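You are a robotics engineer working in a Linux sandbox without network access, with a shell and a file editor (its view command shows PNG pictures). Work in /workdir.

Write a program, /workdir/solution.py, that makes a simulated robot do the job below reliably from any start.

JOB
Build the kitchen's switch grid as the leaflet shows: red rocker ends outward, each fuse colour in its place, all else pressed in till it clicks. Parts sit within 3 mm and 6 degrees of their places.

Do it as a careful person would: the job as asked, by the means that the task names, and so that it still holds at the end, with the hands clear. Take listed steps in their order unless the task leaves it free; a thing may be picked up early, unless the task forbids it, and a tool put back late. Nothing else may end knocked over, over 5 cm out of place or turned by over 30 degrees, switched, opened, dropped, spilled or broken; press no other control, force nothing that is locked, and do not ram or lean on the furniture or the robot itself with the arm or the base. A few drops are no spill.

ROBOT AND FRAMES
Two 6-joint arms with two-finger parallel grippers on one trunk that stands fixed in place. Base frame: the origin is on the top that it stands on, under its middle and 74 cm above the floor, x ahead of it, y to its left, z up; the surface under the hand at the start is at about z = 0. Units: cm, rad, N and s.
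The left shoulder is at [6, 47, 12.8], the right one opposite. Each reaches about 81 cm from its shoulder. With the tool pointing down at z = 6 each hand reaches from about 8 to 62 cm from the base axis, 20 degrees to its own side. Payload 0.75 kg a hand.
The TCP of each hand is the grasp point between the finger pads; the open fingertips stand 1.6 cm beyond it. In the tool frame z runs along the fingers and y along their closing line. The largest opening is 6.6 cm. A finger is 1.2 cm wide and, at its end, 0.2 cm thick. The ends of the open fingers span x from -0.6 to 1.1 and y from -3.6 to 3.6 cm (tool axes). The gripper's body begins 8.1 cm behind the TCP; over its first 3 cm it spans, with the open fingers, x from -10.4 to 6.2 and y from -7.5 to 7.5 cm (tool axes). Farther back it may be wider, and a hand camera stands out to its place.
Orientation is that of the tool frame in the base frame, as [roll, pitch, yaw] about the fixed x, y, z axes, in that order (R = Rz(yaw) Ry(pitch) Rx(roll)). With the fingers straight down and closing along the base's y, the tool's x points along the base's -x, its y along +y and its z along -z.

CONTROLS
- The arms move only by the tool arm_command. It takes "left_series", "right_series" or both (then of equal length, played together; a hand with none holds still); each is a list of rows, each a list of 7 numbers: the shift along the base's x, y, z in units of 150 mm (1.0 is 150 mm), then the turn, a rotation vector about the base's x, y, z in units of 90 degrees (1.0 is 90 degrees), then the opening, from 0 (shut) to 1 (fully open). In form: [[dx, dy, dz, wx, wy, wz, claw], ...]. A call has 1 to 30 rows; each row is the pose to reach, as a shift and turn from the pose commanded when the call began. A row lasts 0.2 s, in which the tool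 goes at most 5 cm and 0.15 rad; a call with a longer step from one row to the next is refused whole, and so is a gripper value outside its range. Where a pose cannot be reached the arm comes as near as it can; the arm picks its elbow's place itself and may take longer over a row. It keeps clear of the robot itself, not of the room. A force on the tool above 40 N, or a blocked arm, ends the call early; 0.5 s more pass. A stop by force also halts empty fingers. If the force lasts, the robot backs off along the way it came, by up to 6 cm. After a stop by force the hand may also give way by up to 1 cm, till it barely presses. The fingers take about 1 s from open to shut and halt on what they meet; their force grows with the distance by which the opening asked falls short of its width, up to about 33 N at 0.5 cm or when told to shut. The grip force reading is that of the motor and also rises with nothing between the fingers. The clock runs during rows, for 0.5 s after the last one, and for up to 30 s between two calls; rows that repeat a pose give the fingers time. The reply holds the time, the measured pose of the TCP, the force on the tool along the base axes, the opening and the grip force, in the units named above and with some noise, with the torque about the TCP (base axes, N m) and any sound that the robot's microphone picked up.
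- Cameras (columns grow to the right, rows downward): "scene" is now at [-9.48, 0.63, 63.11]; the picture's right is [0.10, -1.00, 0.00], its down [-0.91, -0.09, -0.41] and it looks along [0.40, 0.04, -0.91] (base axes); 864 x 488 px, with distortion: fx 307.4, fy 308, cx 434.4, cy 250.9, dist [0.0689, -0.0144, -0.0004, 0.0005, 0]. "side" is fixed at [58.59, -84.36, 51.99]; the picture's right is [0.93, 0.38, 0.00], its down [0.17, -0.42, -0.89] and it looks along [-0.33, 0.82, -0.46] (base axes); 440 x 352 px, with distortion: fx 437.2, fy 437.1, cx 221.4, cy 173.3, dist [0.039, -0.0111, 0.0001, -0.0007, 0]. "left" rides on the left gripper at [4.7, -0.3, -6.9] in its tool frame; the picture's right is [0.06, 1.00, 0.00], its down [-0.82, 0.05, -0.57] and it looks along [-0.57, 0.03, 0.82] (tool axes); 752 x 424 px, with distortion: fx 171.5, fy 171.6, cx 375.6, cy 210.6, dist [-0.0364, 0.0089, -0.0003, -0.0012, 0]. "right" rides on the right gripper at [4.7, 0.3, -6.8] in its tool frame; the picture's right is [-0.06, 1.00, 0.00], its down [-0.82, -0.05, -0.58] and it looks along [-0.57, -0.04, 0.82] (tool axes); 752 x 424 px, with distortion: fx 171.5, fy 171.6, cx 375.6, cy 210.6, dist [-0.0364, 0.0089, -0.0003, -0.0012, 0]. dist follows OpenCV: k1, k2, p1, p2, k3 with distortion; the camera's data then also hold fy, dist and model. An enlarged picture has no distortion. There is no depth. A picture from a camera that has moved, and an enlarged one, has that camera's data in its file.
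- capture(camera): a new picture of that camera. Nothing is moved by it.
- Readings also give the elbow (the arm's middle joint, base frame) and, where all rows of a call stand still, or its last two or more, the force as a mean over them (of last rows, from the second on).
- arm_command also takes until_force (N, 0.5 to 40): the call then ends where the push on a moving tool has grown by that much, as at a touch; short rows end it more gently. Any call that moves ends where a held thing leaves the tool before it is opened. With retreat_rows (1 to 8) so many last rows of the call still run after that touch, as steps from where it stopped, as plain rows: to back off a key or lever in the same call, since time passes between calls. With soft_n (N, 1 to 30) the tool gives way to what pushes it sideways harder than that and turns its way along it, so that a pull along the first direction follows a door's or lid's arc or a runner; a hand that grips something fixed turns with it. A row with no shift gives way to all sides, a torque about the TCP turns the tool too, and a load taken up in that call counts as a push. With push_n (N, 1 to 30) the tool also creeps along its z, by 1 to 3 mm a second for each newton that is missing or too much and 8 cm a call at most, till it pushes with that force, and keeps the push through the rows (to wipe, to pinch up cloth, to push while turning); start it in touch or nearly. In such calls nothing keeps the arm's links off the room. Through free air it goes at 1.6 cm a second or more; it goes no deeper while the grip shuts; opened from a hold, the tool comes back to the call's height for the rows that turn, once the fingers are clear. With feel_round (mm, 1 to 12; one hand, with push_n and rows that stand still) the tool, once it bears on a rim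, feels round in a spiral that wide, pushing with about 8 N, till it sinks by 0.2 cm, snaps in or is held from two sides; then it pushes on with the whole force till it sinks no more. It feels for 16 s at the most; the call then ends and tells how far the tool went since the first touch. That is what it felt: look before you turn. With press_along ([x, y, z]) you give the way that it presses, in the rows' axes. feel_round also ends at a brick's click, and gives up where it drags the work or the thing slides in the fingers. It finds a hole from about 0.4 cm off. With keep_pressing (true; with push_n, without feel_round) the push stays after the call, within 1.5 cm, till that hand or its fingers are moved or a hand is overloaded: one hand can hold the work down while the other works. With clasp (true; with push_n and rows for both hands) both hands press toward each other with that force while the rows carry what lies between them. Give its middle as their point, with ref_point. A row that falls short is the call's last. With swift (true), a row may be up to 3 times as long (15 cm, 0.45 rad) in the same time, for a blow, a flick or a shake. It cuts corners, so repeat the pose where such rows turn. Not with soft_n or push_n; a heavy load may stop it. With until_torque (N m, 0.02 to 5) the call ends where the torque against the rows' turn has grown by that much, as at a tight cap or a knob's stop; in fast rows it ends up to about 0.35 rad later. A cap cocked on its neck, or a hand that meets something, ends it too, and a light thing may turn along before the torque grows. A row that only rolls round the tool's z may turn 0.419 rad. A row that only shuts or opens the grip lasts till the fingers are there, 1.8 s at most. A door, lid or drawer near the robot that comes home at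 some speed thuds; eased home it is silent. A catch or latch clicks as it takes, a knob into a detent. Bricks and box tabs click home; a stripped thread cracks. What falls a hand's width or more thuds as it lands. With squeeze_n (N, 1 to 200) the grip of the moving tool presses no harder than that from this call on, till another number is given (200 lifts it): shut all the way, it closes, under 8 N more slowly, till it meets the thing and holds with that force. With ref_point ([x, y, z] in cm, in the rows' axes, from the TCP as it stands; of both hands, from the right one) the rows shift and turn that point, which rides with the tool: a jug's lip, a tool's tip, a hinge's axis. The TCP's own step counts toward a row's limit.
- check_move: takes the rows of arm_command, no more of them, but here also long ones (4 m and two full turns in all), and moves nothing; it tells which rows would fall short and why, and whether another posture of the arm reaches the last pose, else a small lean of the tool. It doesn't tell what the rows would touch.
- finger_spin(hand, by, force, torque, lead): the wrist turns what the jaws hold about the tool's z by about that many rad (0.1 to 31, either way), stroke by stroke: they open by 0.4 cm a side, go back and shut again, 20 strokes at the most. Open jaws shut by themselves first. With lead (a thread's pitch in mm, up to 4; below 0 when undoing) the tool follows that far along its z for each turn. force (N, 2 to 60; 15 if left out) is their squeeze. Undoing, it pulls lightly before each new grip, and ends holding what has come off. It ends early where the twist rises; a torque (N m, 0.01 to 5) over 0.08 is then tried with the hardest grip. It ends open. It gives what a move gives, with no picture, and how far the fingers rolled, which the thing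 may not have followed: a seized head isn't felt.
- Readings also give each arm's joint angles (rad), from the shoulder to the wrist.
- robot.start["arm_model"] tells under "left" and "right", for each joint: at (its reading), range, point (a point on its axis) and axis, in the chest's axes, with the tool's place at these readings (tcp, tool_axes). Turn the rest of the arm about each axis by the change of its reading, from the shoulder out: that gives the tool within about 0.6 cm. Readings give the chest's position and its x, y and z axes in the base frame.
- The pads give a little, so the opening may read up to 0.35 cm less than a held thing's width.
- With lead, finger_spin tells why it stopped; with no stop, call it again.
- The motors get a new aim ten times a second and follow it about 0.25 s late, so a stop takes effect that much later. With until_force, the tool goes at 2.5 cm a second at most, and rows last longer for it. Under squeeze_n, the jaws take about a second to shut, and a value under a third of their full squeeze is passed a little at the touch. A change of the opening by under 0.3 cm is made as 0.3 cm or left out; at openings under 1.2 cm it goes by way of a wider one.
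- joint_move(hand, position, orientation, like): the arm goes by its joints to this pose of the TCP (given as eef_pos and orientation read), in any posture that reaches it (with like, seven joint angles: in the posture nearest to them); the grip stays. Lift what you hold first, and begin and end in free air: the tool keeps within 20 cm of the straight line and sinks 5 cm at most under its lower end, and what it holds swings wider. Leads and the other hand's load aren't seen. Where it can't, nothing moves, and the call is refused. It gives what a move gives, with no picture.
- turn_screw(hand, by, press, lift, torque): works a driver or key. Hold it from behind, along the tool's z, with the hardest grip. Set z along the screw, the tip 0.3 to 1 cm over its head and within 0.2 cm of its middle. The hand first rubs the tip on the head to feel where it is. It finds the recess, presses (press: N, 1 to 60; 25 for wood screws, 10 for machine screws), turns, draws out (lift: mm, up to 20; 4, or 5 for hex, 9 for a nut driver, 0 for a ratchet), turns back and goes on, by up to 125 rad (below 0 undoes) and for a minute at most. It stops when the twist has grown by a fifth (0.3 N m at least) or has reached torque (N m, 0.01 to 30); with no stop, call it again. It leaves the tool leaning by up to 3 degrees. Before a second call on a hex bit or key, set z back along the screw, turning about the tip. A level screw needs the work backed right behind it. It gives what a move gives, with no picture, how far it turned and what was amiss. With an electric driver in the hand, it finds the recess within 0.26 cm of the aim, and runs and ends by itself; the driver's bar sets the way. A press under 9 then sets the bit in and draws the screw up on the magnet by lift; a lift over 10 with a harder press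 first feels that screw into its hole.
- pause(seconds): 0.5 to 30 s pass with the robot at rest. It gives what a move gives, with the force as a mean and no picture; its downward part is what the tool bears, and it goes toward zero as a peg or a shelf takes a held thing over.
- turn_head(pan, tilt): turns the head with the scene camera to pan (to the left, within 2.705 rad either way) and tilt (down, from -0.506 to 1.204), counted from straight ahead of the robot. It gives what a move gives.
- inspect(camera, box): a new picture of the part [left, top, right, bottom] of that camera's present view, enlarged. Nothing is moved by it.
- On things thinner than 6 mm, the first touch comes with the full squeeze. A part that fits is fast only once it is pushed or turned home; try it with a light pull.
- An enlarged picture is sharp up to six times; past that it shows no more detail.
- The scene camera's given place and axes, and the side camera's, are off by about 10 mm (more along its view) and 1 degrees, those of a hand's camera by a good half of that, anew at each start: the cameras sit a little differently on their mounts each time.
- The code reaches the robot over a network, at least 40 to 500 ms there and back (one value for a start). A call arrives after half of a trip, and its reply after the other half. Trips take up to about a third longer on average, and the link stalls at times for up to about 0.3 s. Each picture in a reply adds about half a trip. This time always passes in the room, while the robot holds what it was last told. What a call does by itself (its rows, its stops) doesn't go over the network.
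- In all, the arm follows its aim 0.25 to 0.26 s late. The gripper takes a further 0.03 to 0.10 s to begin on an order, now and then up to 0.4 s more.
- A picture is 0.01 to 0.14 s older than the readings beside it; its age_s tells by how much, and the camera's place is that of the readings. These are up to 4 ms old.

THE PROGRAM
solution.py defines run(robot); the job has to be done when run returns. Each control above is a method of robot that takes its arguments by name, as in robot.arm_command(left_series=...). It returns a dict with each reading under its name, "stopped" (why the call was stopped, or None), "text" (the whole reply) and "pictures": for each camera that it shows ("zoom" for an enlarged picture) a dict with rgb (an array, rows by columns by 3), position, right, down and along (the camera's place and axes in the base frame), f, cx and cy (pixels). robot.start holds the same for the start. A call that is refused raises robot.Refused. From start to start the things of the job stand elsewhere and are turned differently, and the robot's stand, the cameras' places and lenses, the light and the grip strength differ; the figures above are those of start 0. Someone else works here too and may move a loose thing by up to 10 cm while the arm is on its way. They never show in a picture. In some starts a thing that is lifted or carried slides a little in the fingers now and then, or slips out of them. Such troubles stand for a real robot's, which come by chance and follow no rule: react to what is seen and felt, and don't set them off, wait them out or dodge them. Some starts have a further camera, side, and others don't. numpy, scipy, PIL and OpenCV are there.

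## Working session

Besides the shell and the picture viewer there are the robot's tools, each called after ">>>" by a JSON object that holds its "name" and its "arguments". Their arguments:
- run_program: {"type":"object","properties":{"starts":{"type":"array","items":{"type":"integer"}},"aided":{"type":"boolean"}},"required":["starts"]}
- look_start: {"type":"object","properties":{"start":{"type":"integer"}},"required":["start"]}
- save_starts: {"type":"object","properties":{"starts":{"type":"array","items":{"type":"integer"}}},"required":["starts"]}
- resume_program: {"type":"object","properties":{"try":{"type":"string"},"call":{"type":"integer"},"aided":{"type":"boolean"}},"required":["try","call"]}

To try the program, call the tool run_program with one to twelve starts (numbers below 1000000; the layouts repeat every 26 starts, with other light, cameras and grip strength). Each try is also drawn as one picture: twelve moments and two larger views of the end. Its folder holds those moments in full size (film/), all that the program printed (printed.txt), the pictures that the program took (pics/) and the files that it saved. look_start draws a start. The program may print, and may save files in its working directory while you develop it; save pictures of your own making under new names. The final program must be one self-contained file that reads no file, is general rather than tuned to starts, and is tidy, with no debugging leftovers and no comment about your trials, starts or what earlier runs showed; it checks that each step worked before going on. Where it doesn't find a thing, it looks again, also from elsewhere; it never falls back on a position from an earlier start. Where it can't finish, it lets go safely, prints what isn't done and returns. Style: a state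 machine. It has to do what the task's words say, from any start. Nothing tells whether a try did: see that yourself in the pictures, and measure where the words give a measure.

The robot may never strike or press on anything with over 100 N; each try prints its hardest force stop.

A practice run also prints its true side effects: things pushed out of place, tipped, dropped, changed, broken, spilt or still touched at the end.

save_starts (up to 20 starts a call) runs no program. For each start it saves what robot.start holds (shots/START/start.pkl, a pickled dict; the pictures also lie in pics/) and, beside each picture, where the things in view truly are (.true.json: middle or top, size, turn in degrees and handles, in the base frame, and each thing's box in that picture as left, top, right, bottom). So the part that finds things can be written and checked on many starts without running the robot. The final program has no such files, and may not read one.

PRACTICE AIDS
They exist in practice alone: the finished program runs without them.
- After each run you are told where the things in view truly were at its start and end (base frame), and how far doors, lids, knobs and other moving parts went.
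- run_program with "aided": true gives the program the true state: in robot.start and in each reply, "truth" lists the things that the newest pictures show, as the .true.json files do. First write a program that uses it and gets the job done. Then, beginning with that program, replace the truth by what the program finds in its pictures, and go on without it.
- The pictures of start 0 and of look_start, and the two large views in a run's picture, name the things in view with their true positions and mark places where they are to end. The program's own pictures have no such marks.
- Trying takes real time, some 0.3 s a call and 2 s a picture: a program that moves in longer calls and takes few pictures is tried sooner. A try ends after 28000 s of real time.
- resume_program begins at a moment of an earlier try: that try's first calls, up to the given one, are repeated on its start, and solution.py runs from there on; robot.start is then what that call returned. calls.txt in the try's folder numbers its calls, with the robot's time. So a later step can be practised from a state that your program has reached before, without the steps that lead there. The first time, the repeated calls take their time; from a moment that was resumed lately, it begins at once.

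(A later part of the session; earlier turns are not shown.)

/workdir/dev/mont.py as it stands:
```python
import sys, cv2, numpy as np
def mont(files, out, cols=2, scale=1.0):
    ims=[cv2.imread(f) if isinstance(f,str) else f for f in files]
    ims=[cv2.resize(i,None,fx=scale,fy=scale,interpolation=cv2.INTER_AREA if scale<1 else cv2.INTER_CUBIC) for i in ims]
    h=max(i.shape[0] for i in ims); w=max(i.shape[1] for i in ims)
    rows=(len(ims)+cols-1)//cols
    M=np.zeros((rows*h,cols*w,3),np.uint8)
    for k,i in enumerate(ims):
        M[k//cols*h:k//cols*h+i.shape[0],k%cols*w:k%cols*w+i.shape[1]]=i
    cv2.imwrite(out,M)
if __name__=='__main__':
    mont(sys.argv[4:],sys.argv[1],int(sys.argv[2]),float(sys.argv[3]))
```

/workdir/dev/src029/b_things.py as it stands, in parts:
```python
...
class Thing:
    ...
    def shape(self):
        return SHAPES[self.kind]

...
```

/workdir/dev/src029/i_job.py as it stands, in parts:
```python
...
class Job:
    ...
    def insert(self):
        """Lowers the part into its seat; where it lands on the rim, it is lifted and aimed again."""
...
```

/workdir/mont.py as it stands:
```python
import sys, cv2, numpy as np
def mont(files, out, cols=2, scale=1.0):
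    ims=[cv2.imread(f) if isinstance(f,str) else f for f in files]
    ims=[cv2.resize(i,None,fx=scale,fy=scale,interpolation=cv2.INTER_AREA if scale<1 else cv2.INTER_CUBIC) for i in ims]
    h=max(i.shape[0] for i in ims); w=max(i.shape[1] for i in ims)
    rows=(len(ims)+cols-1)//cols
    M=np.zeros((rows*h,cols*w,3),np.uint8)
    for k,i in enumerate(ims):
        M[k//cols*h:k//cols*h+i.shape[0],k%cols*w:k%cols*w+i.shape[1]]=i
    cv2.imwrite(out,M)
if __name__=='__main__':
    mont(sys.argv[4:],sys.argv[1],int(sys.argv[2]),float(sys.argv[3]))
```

View /workdir/v/a.png

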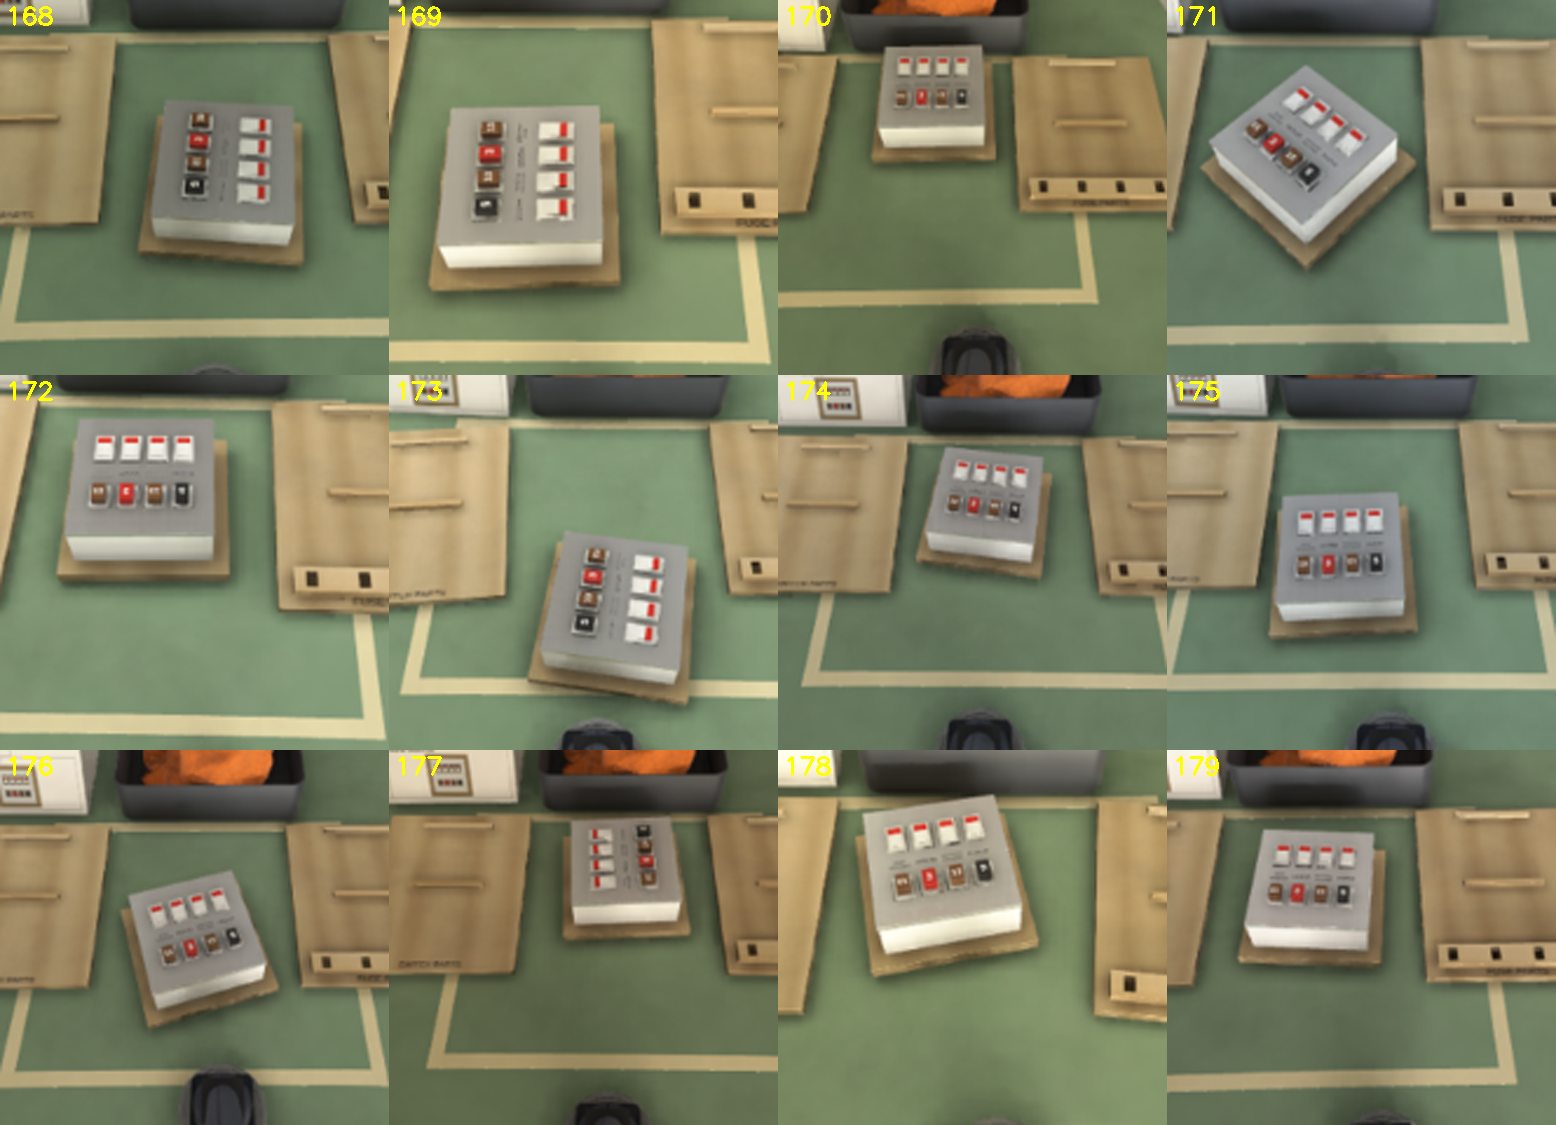

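View /workdir/runs/030_start173/film.png

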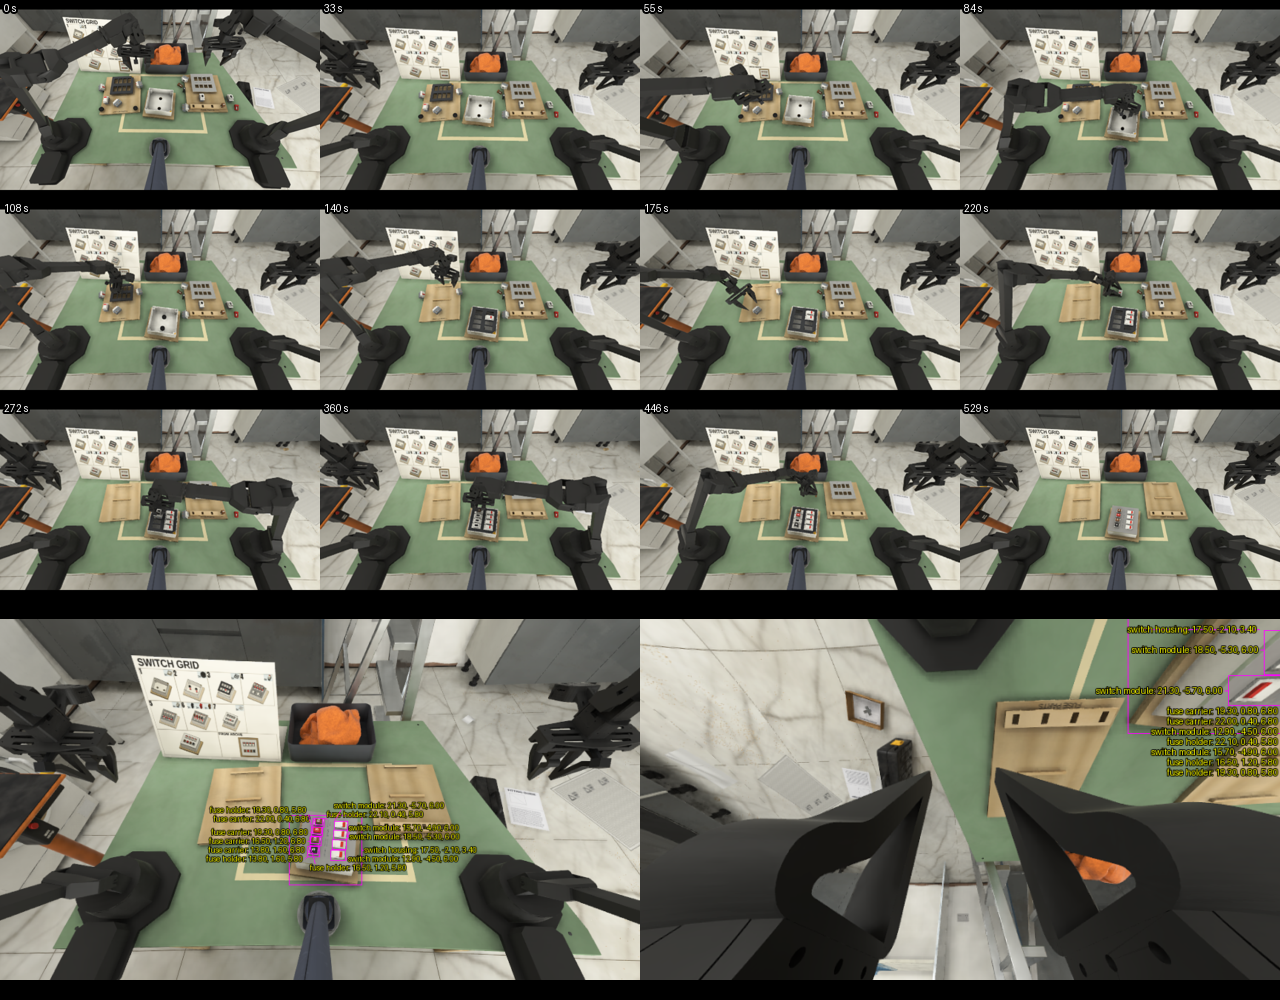

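```bash
cd /workdir; cmp solution.py dev/sol029.py && echo same; wc -l solution.py; python -m py_compile solution.py && echo compiles; cat dev/ends.py; ls
```

```text
same
2450 solution.py
compiles
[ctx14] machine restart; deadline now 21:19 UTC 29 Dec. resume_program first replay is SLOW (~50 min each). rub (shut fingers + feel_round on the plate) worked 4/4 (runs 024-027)
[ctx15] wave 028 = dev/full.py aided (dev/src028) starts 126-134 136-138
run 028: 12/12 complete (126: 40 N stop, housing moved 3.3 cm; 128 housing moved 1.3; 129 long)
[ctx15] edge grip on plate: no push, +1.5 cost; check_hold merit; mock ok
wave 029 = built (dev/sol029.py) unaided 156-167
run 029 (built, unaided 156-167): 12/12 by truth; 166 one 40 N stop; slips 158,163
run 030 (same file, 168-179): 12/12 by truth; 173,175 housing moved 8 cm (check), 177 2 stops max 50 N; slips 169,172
# ends.py WAVE : the housing in the last film frame, and the last hand picture, of each try
import sys,glob,cv2,numpy as np; sys.path.insert(0,'/workdir/dev')
from mont import mont
A,B=[],[]
for d in sorted(glob.glob(f'/workdir/runs/{sys.argv[1]}_start*')):
    im=cv2.imread(sorted(glob.glob(d+'/film/*.png'))[-1]); h,w=im.shape[:2]
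    c=cv2.resize(im[int(h*.36):int(h*.76),int(w*.36):int(w*.62)],None,fx=1500/w,fy=1500/w,interpolation=cv2.INTER_CUBIC)
    z=cv2.imread(sorted(glob.glob(d+'/pics/*_zoom.png'))[-1])
    for i in (c,z): cv2.putText(i,d.split('start')[-1],(5,24),0,0.8,(0,255,255),2)
    A.append(c); B.append(z)
mont(A,'/workdir/v/a.png',4,1); mont(B,'/workdir/v/b.png',3,0.7)
__pycache__
dev
mont.py
pics
runs
shots
solution.py
src
start0
v
```

```bash
cd /workdir; for s in 173 175; do echo "=== $s"; ls runs/030_start$s; cat runs/030_start$s/printed.txt | head -40; done; echo "=== 177"; cat runs/030_start177/printed.txt | head -40; head -40 runs/030_start173/calls.txt
```

```text
=== 173
calls.txt
film
film.png
pics
printed.txt
solution.py
line_up: the housing is not where it was
the switch grid is built
=== 175
calls.txt
film
film.png
pics
printed.txt
solution.py
line_up: the housing is not where it was
the switch grid is built
=== 177
set_down: the right arm was hindered: stopped in row 3 (right hand): the force on the tool passed its limit at 50 N (the readings are from after the stop); the commanded pose is now the measured one
the switch grid is built
1 1.8 s arm_command
2 3.2 s arm_command
3 4.3 s turn_head
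4 4.4 s inspect
5 7.7 s inspect
6 7.9 s inspect
7 8.1 s inspect
8 8.5 s inspect
9 8.8 s inspect
10 13.9 s inspect
11 16.8 s inspect
12 22.3 s inspect
13 26.7 s inspect
14 33.2 s inspect
15 37.3 s arm_command
16 37.4 s inspect
17 39.5 s arm_command
18 39.6 s inspect
19 42.5 s arm_command
20 42.6 s inspect
21 44.8 s arm_command
22 44.9 s inspect
23 48.6 s arm_command
24 49.9 s arm_command
25 50.0 s inspect
26 52.2 s arm_command
27 52.3 s inspect
28 55.2 s arm_command
29 55.3 s inspect
30 57.4 s arm_command
31 57.5 s inspect
32 60.6 s arm_command
33 60.7 s inspect
34 63.1 s arm_command
35 64.0 s arm_command
36 64.9 s arm_command
37 66.2 s arm_command
38 68.2 s arm_command
39 68.3 s inspect
40 69.6 s arm_command
```

```bash
cd /workdir; sed -n 1,140p solution.py
```

```text
"""Builds the switch grid: grommets, frame, switches, fuse holders, fuse carriers and cover plate, in this order.

Everything is found by fitting its shape to pictures. A planner picks arm and grip, and stands a part up on the
table first where it cannot be put in as it lies. The state machine is the class Job, at the end of the file."""

import collections
import contextlib
import functools
import itertools

import cv2
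import numpy as np
from scipy.spatial.transform import Rotation

# ---------------------------------------------------------------- poses (4 x 4, cm)

EX, EY, EZ = np.eye(3)


def unit(v):
    return v / np.maximum(np.linalg.norm(v, axis=-1, keepdims=True), 1e-12)


def rot(vector):
    return cv2.Rodrigues(np.asarray(vector, float))[0]


def rotvec(R):
    return Rotation.from_matrix(R).as_rotvec()


def pose(position=(0, 0, 0), R=None):
    T = np.eye(4)
    T[:3, 3] = position
    if R is not None:
        T[:3, :3] = R
    return T


def turn(axis, angle):
    return pose(R=rot(axis * angle))


def inv(T):
    return pose(-T[:3, :3].T @ T[:3, 3], T[:3, :3].T)


def apply(T, points):
    return np.asarray(points) @ T[:3, :3].T + T[:3, 3]


def shifted(T, shift):
    return pose(T[:3, 3] + shift, T[:3, :3])


def nudged(T, step):
    """T shifted by step[:3] and turned about its own origin by step[3:]."""
    return pose(T[:3, 3] + step[:3], rot(step[3:]) @ T[:3, :3])


def offset(A, B):
    """The step that nudges B to A."""
    return np.r_[A[:3, 3] - B[:3, 3], rotvec(A[:3, :3] @ B[:3, :3].T)]


def gap(A, B):
    """Distance and angle between two poses."""
    step = offset(A, B)
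    return np.linalg.norm(step[:3]), np.linalg.norm(step[3:])


def heading(T):
    return np.arctan2(T[1, 0] - T[0, 1], T[0, 0] + T[1, 1])


def lean(T):
    return np.arccos(np.clip(T[2, 2], -1, 1))


def level(x, y, z, yaw=0.0):
    return pose((x, y, z), rot(EZ * yaw))


def raised(T, height):
    """One pose or many, shifted up."""
    return T + np.outer((0, 0, height, 0), (0, 0, 0, 1))


def backed(T, distance):
    """One pose or many, shifted back along the own z."""
    return T @ pose((0, 0, -distance))


# ---------------------------------------------------------------- shapes

class Solid:
    """A convex body between two counter-clockwise rings of corners."""

    def __init__(self, low, high, colour):
        n = len(low)
        self.colour = colour
        self.corners = np.vstack([low, high]).astype(float)
        self.faces = [[i, (i + 1) % n, n + (i + 1) % n, n + i] for i in range(n)]
        self.faces += [list(range(n))[::-1], list(range(n, 2 * n))]
        rings = [self.corners[face] for face in self.faces]
        self.normals = unit(np.array([np.cross(r, np.roll(r, -1, 0)).sum(0) for r in rings]))
        self.offsets = (self.corners @ self.normals.T).max(0)
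        self.edges = []
        for i in range(n):
            j = (i + 1) % n
            self.edges += [(i, j, i, n), (n + i, n + j, i, n + 1), (j, n + j, i, j)]

    def moved(self, T):
        low, high = np.split(apply(T, self.corners), 2)
        return Solid(low, high, self.colour)


def prism(outline, z0, z1, colour, top=None):
    low, high = np.array(outline, float), np.array(outline if top is None else top, float)
    return Solid(np.c_[low, np.full(len(low), z0)], np.c_[high, np.full(len(high), z1)], colour)


def rectangle(x0, x1, y0, y1):
    return [(x0, y0), (x1, y0), (x1, y1), (x0, y1)]


def centred(width, length, x=0.0, y=0.0):
    return rectangle(x - width / 2, x + width / 2, y - length / 2, y + length / 2)


def circle(diameter, x=0.0, y=0.0, n=24):
    angles = np.arange(n) * 2 * np.pi / n
    return np.c_[x + diameter / 2 * np.cos(angles), y + diameter / 2 * np.sin(angles)]


def pierced(width, y0, y1, holes, z0, z1, colour):
    """Bars that make up a slab with rows of equal windows: holes is [(xs, y, width, length)]."""
    outlines, start = [], y0
    for xs, y, wide, long in holes:
        outlines.append(rectangle(-width / 2, width / 2, start, y - long / 2))
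```

```bash
cd /workdir; grep -n "class Job" solution.py; sed -n '/^class Job/,$p' solution.py | head -420
```

```text
4:table first where it cannot be put in as it lies. The state machine is the class Job, at the end of the file."""
1922:class Job:
class Job:
    """A state machine: each state is a method that does one step, checks it and returns the next state."""

    def __init__(self, robot):
        self.robot = robot
        self.arms = [Arm(robot, hand) for hand in ('left', 'right')]
        self.world = World(robot, self.arms)
        self.plan = self.lost_at = self.gripped = self.pressed_to = None
        self.after_trouble, self.visits = self.begin, collections.Counter()

    def step(self, state):
        """Runs a state and returns the next one, or None where too many have passed without a part going home."""
        self.visits[state.__name__] += 1
        if self.visits[state.__name__] > 30 or self.visits[self.after_trouble.__name__] > 16:
            return None
        try:
            return state()
        except Exception as trouble:
            print(f'{state.__name__}: {trouble}')
            return self.after_trouble

    # ------------------------------------------------------------ helpers

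    @property
    def arm(self):
        return self.plan.arm

    def tip_for(self, height=0.0):
        """The pose of the tips that has the held part this high over its goal."""
        return raised(self.plan.goal, height) @ inv(self.arm.held.T)

    def place_of_foot(self):
        """How far the held part's foot is from where it is to end."""
        foot = (0, 0, self.arm.held.shape.low[2])
        return apply(self.arm.tip @ self.arm.held.T, foot) - apply(self.plan.goal, foot)

    def travel(self, arm, goal, opening=None):
        for other in self.arms:
            if other is not arm:
                self.park(other)
        way = way_to(arm, self.world.relief(), goal)
        if opening is not None:
            arm.claw = min(opening / arm.FULL_OPENING, 1.0)
        try:
            arm.move(*way, pace=arm.CARRYING if arm.held else arm.FAST)
        except Trouble:
            self.world.fumbles.append(goal)
            raise

    def park(self, arm):
        rest = pointing_down(24, 45 * arm.side, 24)
        if gap(arm.tip, rest)[0] > 4:
            arm.move(*(way_to(arm, self.world.relief(), rest) if self.world.stands else [rest]), pace=arm.FAST)

    def look(self, arm, point, zoom=1.8):
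        view = arm.look(apply(inv(arm.tip), point), zoom)
        self.world.orient(arm, view, self.world.landmarks())
        return view

    def look_at(self, arm, part):
        return self.look(arm, part.middle, 1.3 if part.kind in World.LARGE else 1.8)

    def still_holds(self):
        """Tells whether the part is between the fingers, and notes where it fell if not."""
        arm, held = self.arm, self.arm.held
        if arm.width < 0.6:
            arm.held, self.lost_at = None, arm.tip[:3, 3]
            if held.kind in World.LARGE:
                T = arm.tip @ held.T
                self.world.add(Thing(held.kind, level(*T[:2, 3], 2.5, heading(T))))
        return arm.held is not None

    def check_hold(self, view):
        """Measures how the part sits in the fingers, and tells whether that is as planned."""
        arm, held, grip = self.arm, self.arm.held, self.plan.grip
        if not self.still_holds():
            raise Trouble(f'the {held.kind} has slipped out')
        view.riders, others = arm.in_view()[:1], [*self.world.landmarks(), *self.world.loose]
        axes = np.kron(np.eye(2), arm.tip[:3, :3])
        give = axes @ np.diag(IN_FINGERS ** -2) @ axes.T

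        def fitted(T):
            return Fit([view], [(held.shape, arm.tip @ T)], arm.tip @ T, others, (9, 6, 3, 2), give, 500)

        def merit(other):
            return other.support * min(other.count / max(fit.count, 1), 1)

        fit = fitted(self.gripped)
        if fit.support < 0.45 or gap(fit.T, arm.tip @ self.gripped)[1] > 0.04:
            slid = max((fitted(slide @ self.gripped) for slide in SLIDES + SWINGS * (held.kind != 'grommet')), key=merit)
            if merit(slid) > 1.25 * fit.support + 0.03:
                fit = fitted(inv(arm.tip) @ slid.T)
                self.gripped = inv(arm.tip) @ fit.T
        seen = fit.support > (0.1 if held.kind in FUSES else 0.19)
        if seen:
            arm.held = Thing(held.kind, inv(arm.tip) @ fit.T, held.sure)
        if seen and len(kin_of(held.kind)) > 1 and not held.sure:
            sighting = Sighting([view], held.kind, fit.T, others, 0.2, 4 * give)
            known = identified([view], self.world.possible(held.kind), sighting, others, Thing(held.kind, fit.T))
            if known.kind != held.kind or gap(known.T, fit.T)[1] > 1:
                self.gripped = inv(arm.tip) @ known.T
                arm.held = Thing(known.kind, self.gripped)
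            arm.held.sure = known.sure
        distance, angle = gap(inv(arm.held.T), grip.T)
        if seen and arm.held.kind == held.kind and distance < 0.55 and angle < 0.2:
            return True
        self.plan.grip = grip.changed(inv(arm.held.T), seen and inv(arm.held.T)[2, 2] < -0.75)
        return False

    def sight_seat(self, view):
        """Corrects the goal by the housing as this view shows it, and tells whether it does."""
        world, plan = self.world, self.plan
        if plan.seat.kind == 'plate' and self.arm.held:
            view.white = SHADED
        elif plan.seat.kind in World.LARGE:
            world.orient(self.arm, view, [thing for thing in world.large.values() if not world.on_housing(thing)])
        motion = world.orient(self.arm, view, [world.housing, *world.seated()], HOUSING_PLAY)
        if motion is not None:
            T = motion @ world.housing.T
            plan.goal, world.housing.T = plan.seat.nearest(T, plan.goal), level(*T[:2, 3], 0, heading(T))
        return motion is not None

    def seat_view(self, height):
        """A view of the point this high over the goal, wide enough to show the housing too."""
        point, kind = apply(inv(self.arm.tip), raised(self.plan.goal, height)[:3, 3]), self.plan.seat.kind
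        return self.arm.look(point, 1.3 if kind in ('grommet', *World.LARGE) else 1.8)

    def peck(self, shift):
        """Lowers the part lightly onto its seat, and tells whether it enters."""
        arm, seat = self.arm, self.plan.seat
        for deeper in (0.5, 0.95):
            arm.move(shifted(self.tip_for(seat.depth - deeper), shift), force=-2.0 * EZ, pace=arm.SLOW)
            *aside, height = self.place_of_foot()
            if height < max(seat.depth - 0.5, seat.depth / 2):
                return True
            if arm.force[2] > 6 and np.hypot(*aside) > 0.12:
                break
        return False

    def push(self, goal, most):
        """Pushes straight down at a pose of the tips, harder and harder, till something clicks or goes amiss."""
        arm, force, more = self.arm, 0.0, 7.0
        with contextlib.suppress(Trouble):
            while not arm.clicked and more > 1.5 and force < most:
                force += more
                arm.move(goal, force=-force * EZ, pace=arm.SLOW)
                *aside, height = offset(arm.tip, goal)[:3]
                if np.hypot(*aside) > 0.45 or not -0.5 < height < self.plan.seat.play + (0.3 if force > 10 else 0.7):
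                    break
                more = min(7.0, (most - np.linalg.norm(arm.force)) / 1.4)

    def poise(self, height):
        """Brings the shut fingers over a part that is this high over its goal; returns the pose in which they touch it."""
        plan, arm, kind = self.plan, self.arm, self.plan.seat.kind
        point = {'switch': (0, -1.45, BEZEL_TOP), 'holder': (0, 1.08, BEZEL_TOP)}.get(kind, (0, 0, SHAPES[kind].high[2]))
        point = apply(plan.goal, point) + height * EZ
        half_turns = np.round((heading(arm.tip @ pose(R=DOWN)) - heading(plan.goal)) / np.pi)
        yaws = heading(plan.goal) + np.pi * (half_turns + np.arange(2))
        _, goal = easiest([arm], self.world.relief(plan.part), point + 2.6 * EZ, (0,), yaws, 0.0)
        goal = pose(point, (arm.tip if goal is None else goal)[:3, :3])
        goal = raised(goal, 0.5 * abs(goal[2, 0]))
        self.travel(arm, raised(goal, 3.2), 0.0)
        arm.settle(raised(goal, 1.3), 0.2)
        return goal

    def let_go(self, T, sure=True):
        """Leaves the part at this pose: opens the fingers as wide as there is room for, and draws them out.

        The plate can cock between fingers that are only just open, so they open further once they clear the rockers."""
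        arm, held = self.arm, self.arm.held
        relief = self.world.relief()
        if held.kind in World.LARGE:
            relief = Relief([(held.shape, arm.tip @ held.T)], relief.heights)
        openings = [round(min(arm.width + room, 6.6), 1) for room in (2.4, 1.6, 1.1, 0.7)]
        free = [opening for opening in openings if headroom(relief, arm.tip, finger_points(opening), 0.125) > -0.05]
        opening, away = (free + openings[-1:])[0], raised(backed(arm.tip, 1.0), 2.2)
        arm.held, self.plan.part = None, Thing(held.kind, T, sure)
        self.visits['press'] = self.visits['rub'] = 0
        self.plan.part.failures = int(self.visits['insert'] > 0)
        self.world.add(self.plan.part)
        arm.move(arm.tip, arm.tip, opening, raised(arm.tip, 0.9) if held.kind == 'plate' else away, touching=True)
        if held.kind == 'plate':
            arm.move(openings[0], away, touching=True)

    def lower(self):
        """Brings the held part down to its goal on the table, and leaves it there."""
        plan, arm = self.plan, self.arm
        arm.move(self.tip_for(0.6))
        arm.move(self.tip_for(), force=-1.5 * EZ, pace=arm.SLOW)
        self.let_go(pose((*(arm.tip @ arm.held.T)[:2, 3], plan.goal[2, 3]), plan.goal[:3, :3]), arm.held.sure)

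    def fill_seat(self):
        self.world.remove(self.plan.part)
        self.world.fill(self.plan.seat)
        self.visits.clear()
        return self.choose

    # ------------------------------------------------------------ states: getting ready

    def begin(self):
        """Clears the view and maps the table; each new try is made with the head turned otherwise."""
        for arm in self.arms:
            self.park(arm)
        self.robot.turn_head(pan=0.08 * (self.visits['begin'] // 2) * (-1) ** self.visits['begin'], tilt=1.0)
        self.world.map_table()
        self.world.map_surroundings()
        self.world.survey()
        self.after_trouble = self.calibrate
        return self.calibrate

    def calibrate(self):
        """Measures, from a few poses over the table, where each hand's camera and fingers truly are."""
        for arm in self.arms[::-1]:
            views, shift = [], 2.0 * (self.visits['calibrate'] - 1)
            for x, y, yaw, slant in ((26, 27, -0.3, 0), (24, 20, -1.8, 0.35), (24, 22, 0.7, -0.45), (21, 14, -0.6, 0)):
                self.travel(arm, pointing_down(x, (y + shift) * arm.side, 15, yaw * arm.side, slant), arm.FULL_OPENING)
                views.append(arm.look((0, 0, 4), 1.5))
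            arm.find_fingers(views)
            oriented = 0
            for view in views:
                arm.calibration.travelled(1.5)
                oriented += self.world.orient(arm, view, self.world.landmarks()) is not None
            if oriented < 2:
                raise Trouble(f'the {arm.hand} camera does not show the boards')
        self.after_trouble = self.recover
        return self.choose

    # ------------------------------------------------------------ states: fetching a part

    def choose(self):
        """Picks the part to go on with, first one that lies on the housing, and plans its way."""
        world = self.world
        if not world.open_seats():
            return None
        parts = world.candidates()
        if not parts:
            return self.search
        for group, daring in itertools.product((list(filter(world.on_housing, world.loose)), parts), DARINGS):
            self.plan = None
            for part in group:
                if world.on_housing(part) and part.looks < 2:
                    self.plan = Plan(0, None, part, None, part.T)
                    return self.look_closer
                if not self.plan or self.plan.cost > EASY:
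                    self.plan = cheapest([self.plan, Planner(world, self.arms, part, daring).best()])
            if self.plan:
                return self.approach
        part = parts[self.visits['look_closer'] % len(parts)]
        self.plan, part.failures = Plan(0, None, part, None, part.T), max(part.failures, 1)
        return self.look_closer

    def look_closer(self):
        """Looks at a part from above, and from further sides till the views leave no doubt of it."""
        world, arm, part, grip, views = self.world, self.arm, self.plan.part, self.plan.grip, []
        yaw = heading(part.T @ grip.T @ pose(R=DOWN)) if grip else 0.4 * self.visits['look_closer']
        part.looks = 0
        while len(views) <= world.doubts(part) or not world.examine(views, part):
            if len(views) == 3 or (part.failures > 3 and part in world.loose):
                self.lost_at = part.middle
                world.misses.append(part.middle)
                world.loose = [other for other in world.loose if other is not part]
                raise Trouble(f'the {part.kind} is not where it was')
            arm, tip = easiest([arm] if arm else self.arms, world.relief(), part.middle, (5, 7.5, 10), yaw + AROUND, 6.6, views)
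            if not arm:
                part.looks = 2
                break
            self.travel(arm, tip, 6.6)
            views.append(self.look_at(arm, part))
        seat = world.seat_of(part)
        if not (seat and arm and self.visits['press'] < 2):
            return self.rethink(part, None)
        self.plan, arm.clicked = Plan(0, arm, part, None, seat.nearest(world.housing.T, part.T), seat), False
        return self.fill_seat() if seat.kind in FUSES else self.press

    def rethink(self, part, hovering):
        """Plans anew for a part that has been looked at, and returns the state to go on with."""
        if part not in self.world.candidates() and not self.world.on_housing(part):
            return self.choose
        plans = (Planner(self.world, self.arms, part, daring).best(hovering) for daring in DARINGS)
        self.plan = next(filter(None, plans), None)
        return self.approach if self.plan else self.choose

    def approach(self):
        """Hovers over the part, takes a close look at it and adapts the plan to that."""
        plan, arm, part = self.plan, self.arm, self.plan.part
        if part.looks < (2 if self.world.doubts(part) else sights(part.T @ plan.grip.T, HOVER)[2] < STEEP):
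            return self.look_closer
        self.travel(arm, backed(part.T @ plan.grip.T, HOVER), plan.grip.opening)
        kind, before = part.kind, part.T
        if not self.world.examine([self.look_at(arm, part)], part) and part.looks < 2:
            part.failures += 1
        if self.world.doubts(part) and part.looks < 2:
            return self.look_closer
        distance, angle = gap(part.T, before)
        if part.kind == kind and distance < 0.35 and angle < 0.1:
            return self.grasp
        if self.rethink(part, arm) == self.choose:
            return self.choose
        goal = part.T @ self.plan.grip.T
        if not hovers_at(self.arm, goal):
            if self.visits['approach'] < 4 * (self.visits['grasp'] + 1):
                return self.approach
            self.travel(self.arm, backed(goal, HOVER), self.plan.grip.opening)
        return self.grasp

    def grasp(self):
        """Takes the part, and checks by the opening that it is held as meant."""
        plan, arm, part, grip = self.plan, self.arm, self.plan.part, self.plan.grip
        goal, width = part.T @ grip.T, None
        self.world.fumbles.append(goal)
        part.looks, part.failures = 0, part.failures + 1
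        arm.move(grip.opening, backed(goal, HOVER - 0.8))
        arm.move(backed(goal, OVERSHOOT))
        for _ in range(2):
            aside, across, deeper = apply(inv(goal), arm.tip[:3, 3])
            blocked = deeper < -0.5 and arm.force[2] > 5
            if not blocked and max(abs(aside) / 0.25, abs(across) / 0.35, -deeper / 0.18, deeper / 0.25) > 1:
                arm.correct(backed(goal, OVERSHOOT * (deeper > 0)))
        if apply(inv(goal), arm.tip[:3, 3])[2] > -0.4:
            if arm.force[2] > 10:
                arm.move(raised(arm.tip, 0.05), touching=True)
            arm.move(0.0, hold=1)
            width = arm.width
        if width is None or not (0.7 if grip.rough else grip.width - 0.4) < width < grip.width + 0.3:
            part.sure = False
            arm.move(grip.opening, backed(arm.tip, HOVER), touching=True)
            return self.choose
        self.world.fumbles.pop()
        self.world.remove(part)
        self.gripped = shifted(inv(grip.T), offset(inv(arm.tip) @ part.T, inv(grip.T))[:3] * (1, 0, 1))
        arm.held = Thing(part.kind, self.gripped, part.sure)
        self.visits['replan'] = self.visits['line_up'] = self.visits['insert'] = 0
        return self.line_up if plan.seat else self.set_down

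    def replan(self):
        """Finds a new way for the part that is in the hand; if there is none, it goes back where it was."""
        arm, grip, part = self.arm, self.plan.grip, Thing(self.arm.held.kind, self.plan.part.T)
        plans = (Planner(self.world, self.arms, part, daring).onward(arm, grip) for daring in DARINGS)
        self.plan = next(filter(None, plans), Plan(0, arm, part, grip, part.T))
        return self.line_up if self.plan.seat else self.set_down

    def set_down(self):
        """Puts the part on the table, to take it again in a better way."""
        self.travel(self.arm, self.tip_for(2.5))
        if not self.check_hold(self.look(self.arm, self.arm.tip[:3, 3], 1.6)) and self.visits['replan'] < 2:
            return self.replan
        self.lower()
        return self.choose

    # ------------------------------------------------------------ states: putting a part in

    def line_up(self):
        """Brings the part to just over its seat, stage by stage and by sight."""
        plan, arm, seat = self.plan, self.arm, self.plan.seat
        if self.visits['line_up'] > 6:
            plan.grip = plan.grip.changed(inv(arm.held.T), False)
            return self.replan
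        large, stages = seat.kind in World.LARGE, list(seat.stages)
        if large:
            self.travel(arm, beside(arm, self.world.relief(), self.tip_for(stages[0])))
            if not self.sight_seat(arm.look((0, 0, 0), 1.0)):
                raise Trouble('the housing is not where it was')
            arm.move(self.tip_for(stages[0]))
        else:
            self.travel(arm, self.tip_for(stages[0]))
        for looks in range(len(stages) + 3):
            view = self.seat_view(seat.depth)
            if not self.sight_seat(view) and not large and (looks == 0 or seat.kind != 'grommet'):
                raise Trouble('the housing is not where it was')
            if not self.check_hold(view):
                return self.replan
            in_line = np.hypot(*self.place_of_foot()[:2]) < 0.3 and gap(arm.tip, self.tip_for())[1] < (0.02 if large else 0.04)
            if in_line and len(stages) == 1:
                break
            if len(stages) > 1 and (in_line or not large or looks > 1):
                stages.pop(0)
            arm.move(self.tip_for(stages[0]))
        return self.lay_plate if seat.kind == 'plate' else self.insert

    def insert(self):
        """Lowers the part into its seat; where it lands on the rim, it is lifted and aimed again."""
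        arm, seat, bias = self.arm, self.plan.seat, np.zeros(3)
        arm.clicked = False
        dithers = DITHERS[(self.visits['insert'] - 1) % len(DITHERS)]
        for dither, coming in zip(dithers, np.roll(dithers, -1, 0)):
            if self.peck(bias + dither):
                return self.push_home
            bias -= 0.5 * (self.place_of_foot() - dither) * (1, 1, 0)
            arm.move(shifted(self.tip_for(seat.stages[-1]), bias + coming))
        if self.visits['insert'] > 2:
            arm.feel_round(4, 8)
            if self.place_of_foot()[2] < max(seat.depth - 0.5, seat.depth / 2):
                return self.push_home
            arm.move(raised(arm.tip, 1.0), touching=True)
        return self.line_up

    def push_home(self):
        """Pushes the part in with the fingers that hold it; only the fuse carriers go in without a click."""
        arm, seat = self.arm, self.plan.seat
        self.push(self.tip_for(), 7 if seat.kind in FUSES else 37)
        height = self.place_of_foot()[2]
        if not -0.45 < height < seat.play and not (arm.clicked and height < 1.0):
            arm.move(raised(arm.tip, max(seat.depth + 0.6 - height, 0.5)), touching=True)
            return self.line_up
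        self.let_go(self.plan.goal)
        return self.fill_seat() if arm.clicked else self.check_seat

    def lay_plate(self):
        """The fingers reach through the plate's windows, so it is only started on the bezels and then let fall.

        In a grip on its edge a single finger bears on a bezel, and a push could wedge that finger into the window."""
        arm, seat, bias = self.arm, self.plan.seat, np.zeros(3)
        deeper, push = (0.1, 0.0) if self.plan.grip.width < PLATE_EDGE else (0.45, 2.0)
        arm.clicked = False
        for again in (True, True, False):
            arm.move(shifted(self.tip_for(seat.depth - deeper), bias), force=-push * EZ, pace=arm.SLOW)
            miss = self.place_of_foot() * (1, 1, 0)
            if not again or np.linalg.norm(miss) < 0.13:
                break
            bias -= 0.5 * miss
```

```bash
cd /workdir; ls runs/030_start173/film runs/030_start175/film; ls runs/030_start173/pics | grep png | head -40; sed -n 40,70p runs/030_start173/calls.txt; cat dev/pic.py
```

```text
runs/030_start173/film:
00_0s.png
01_33s.png
02_55s.png
03_84s.png
04_108s.png
05_140s.png
06_175s.png
07_220s.png
08_272s.png
09_360s.png
10_446s.png
11_529s.png

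runs/030_start175/film:
00_0s.png
01_23s.png
02_53s.png
03_94s.png
04_119s.png
05_151s.png
06_188s.png
07_235s.png
08_293s.png
09_406s.png
10_501s.png
11_609s.png
000_left.png
000_right.png
000_scene.png
000_side.png
004_zoom.png
005_zoom.png
007_zoom.png
008_zoom.png
009_zoom.png
010_zoom.png
011_zoom.png
013_zoom.png
014_zoom.png
016_zoom.png
017_zoom.png
020_zoom.png
023_zoom.png
025_zoom.png
028_zoom.png
032_zoom.png
034_zoom.png
037_zoom.png
039_zoom.png
042_zoom.png
049_zoom.png
054_zoom.png
055_zoom.png
056_zoom.png
059_zoom.png
061_zoom.png
068_zoom.png
074_zoom.png
077_zoom.png
085_zoom.png
091_zoom.png
093_zoom.png
096_zoom.png
098_zoom.png
106_zoom.png
112_zoom.png
40 69.6 s arm_command
41 70.6 s arm_command
42 72.8 s arm_command
43 72.9 s inspect
44 73.7 s inspect
45 74.0 s inspect
46 78.0 s arm_command
47 78.1 s inspect
48 79.2 s arm_command
49 79.3 s inspect
50 80.5 s arm_command
51 81.2 s arm_command
52 82.3 s arm_command
53 84.1 s arm_command
54 86.7 s arm_command
55 86.8 s inspect
56 90.8 s arm_command
57 91.6 s arm_command
58 93.0 s arm_command
59 95.6 s arm_command
60 95.7 s inspect
61 96.8 s arm_command
62 96.9 s inspect
63 98.2 s arm_command
64 99.0 s arm_command
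65 100.0 s arm_command
66 101.0 s arm_command
67 102.8 s arm_command
68 105.1 s arm_command
69 105.2 s inspect
70 106.4 s arm_command
# pic.py RUN cols scale call... : the debug pictures at or just after these calls (a-b for all in a range; rN for the raw picture of call N)
import sys,glob,re,os,pickle,cv2; sys.path.insert(0,'/workdir/dev')
from mont import mont
run=sys.argv[1]; F=sorted((int(re.search(r'/d(\d+)_',f)[1]),f) for f in glob.glob(f'/workdir/runs/{run}/d*.jpg')); out=[]; log=None
for a in sys.argv[4:]:
    if a[0]=='r':
        log=log or pickle.load(open(f'/workdir/runs/{run}/log.pkl','rb'))['log']; n=int(a[1:])
        n=next(k for k in range(n,len(log)) if log[k]['name']=='inspect'); out.append((f'r{n}',cv2.imdecode(log[n]['reply']['pictures']['zoom']['rgb'],1)[:,:,::-1].copy()))
    elif '-' in a: lo,hi=map(int,a.split('-')); out+=[(os.path.basename(f),cv2.imread(f)) for n,f in F if lo<=n<=hi]
    else: out+=[(os.path.basename(f),cv2.imread(f)) for n,f in F if n>=int(a)][:1]
for t,i in out: cv2.putText(i,t.replace('.jpg',''),(5,22),0,0.8,(0,255,255),2)
mont([i for _,i in out],'/workdir/v/a.png',int(sys.argv[2]),float(sys.argv[3]))
```

```bash
cd /workdir; cat > /tmp/m.py <<'E'
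import sys,cv2; sys.path.insert(0,'/workdir/dev')
from mont import mont
d='/workdir/runs/030_start173/'
L=[]
for f in ['film/02_55s.png','pics/028_zoom.png','pics/032_zoom.png','pics/034_zoom.png','pics/037_zoom.png','pics/039_zoom.png','pics/042_zoom.png','pics/049_zoom.png','film/03_84s.png']:
    i=cv2.imread(d+f); i=cv2.resize(i,(640,int(640*i.shape[0]/i.shape[1]))); cv2.putText(i,f,(5,22),0,0.7,(0,255,255),2); L.append(i)
mont(L,'/workdir/v/a.png',3,0.9)
E
python /tmp/m.py
```

```text
(no output)
```

View /workdir/v/a.png

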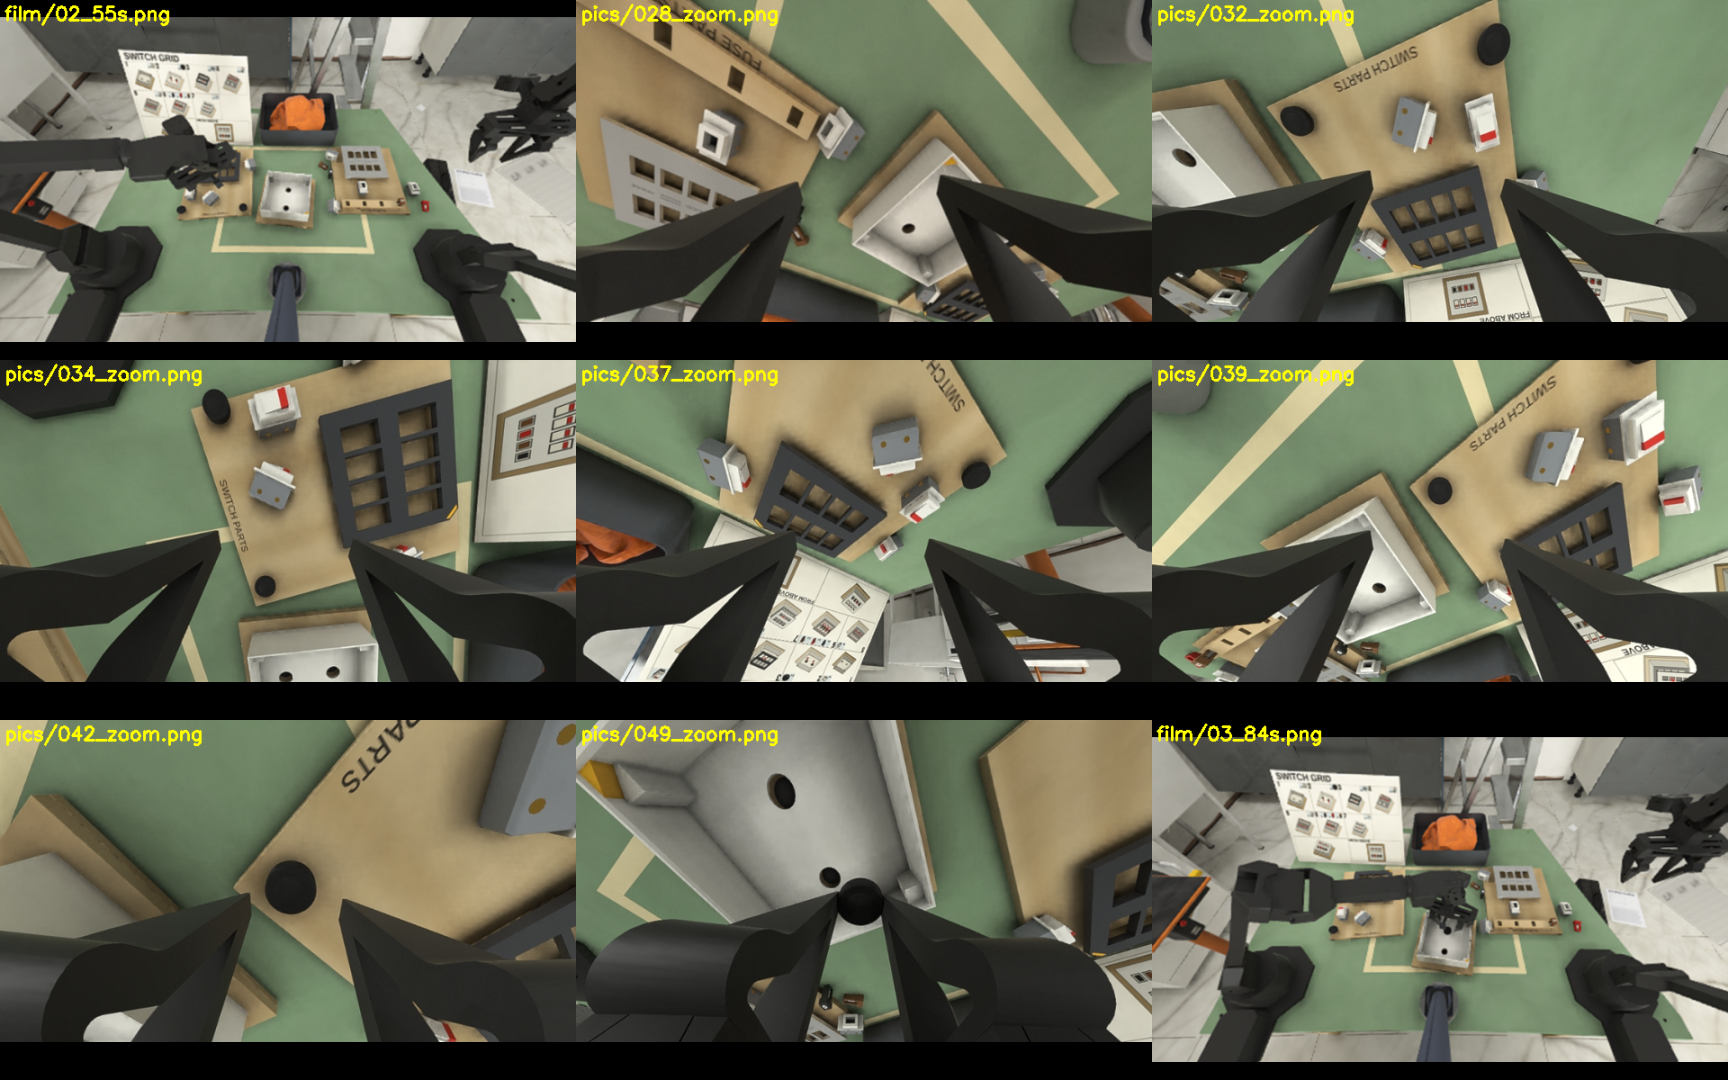

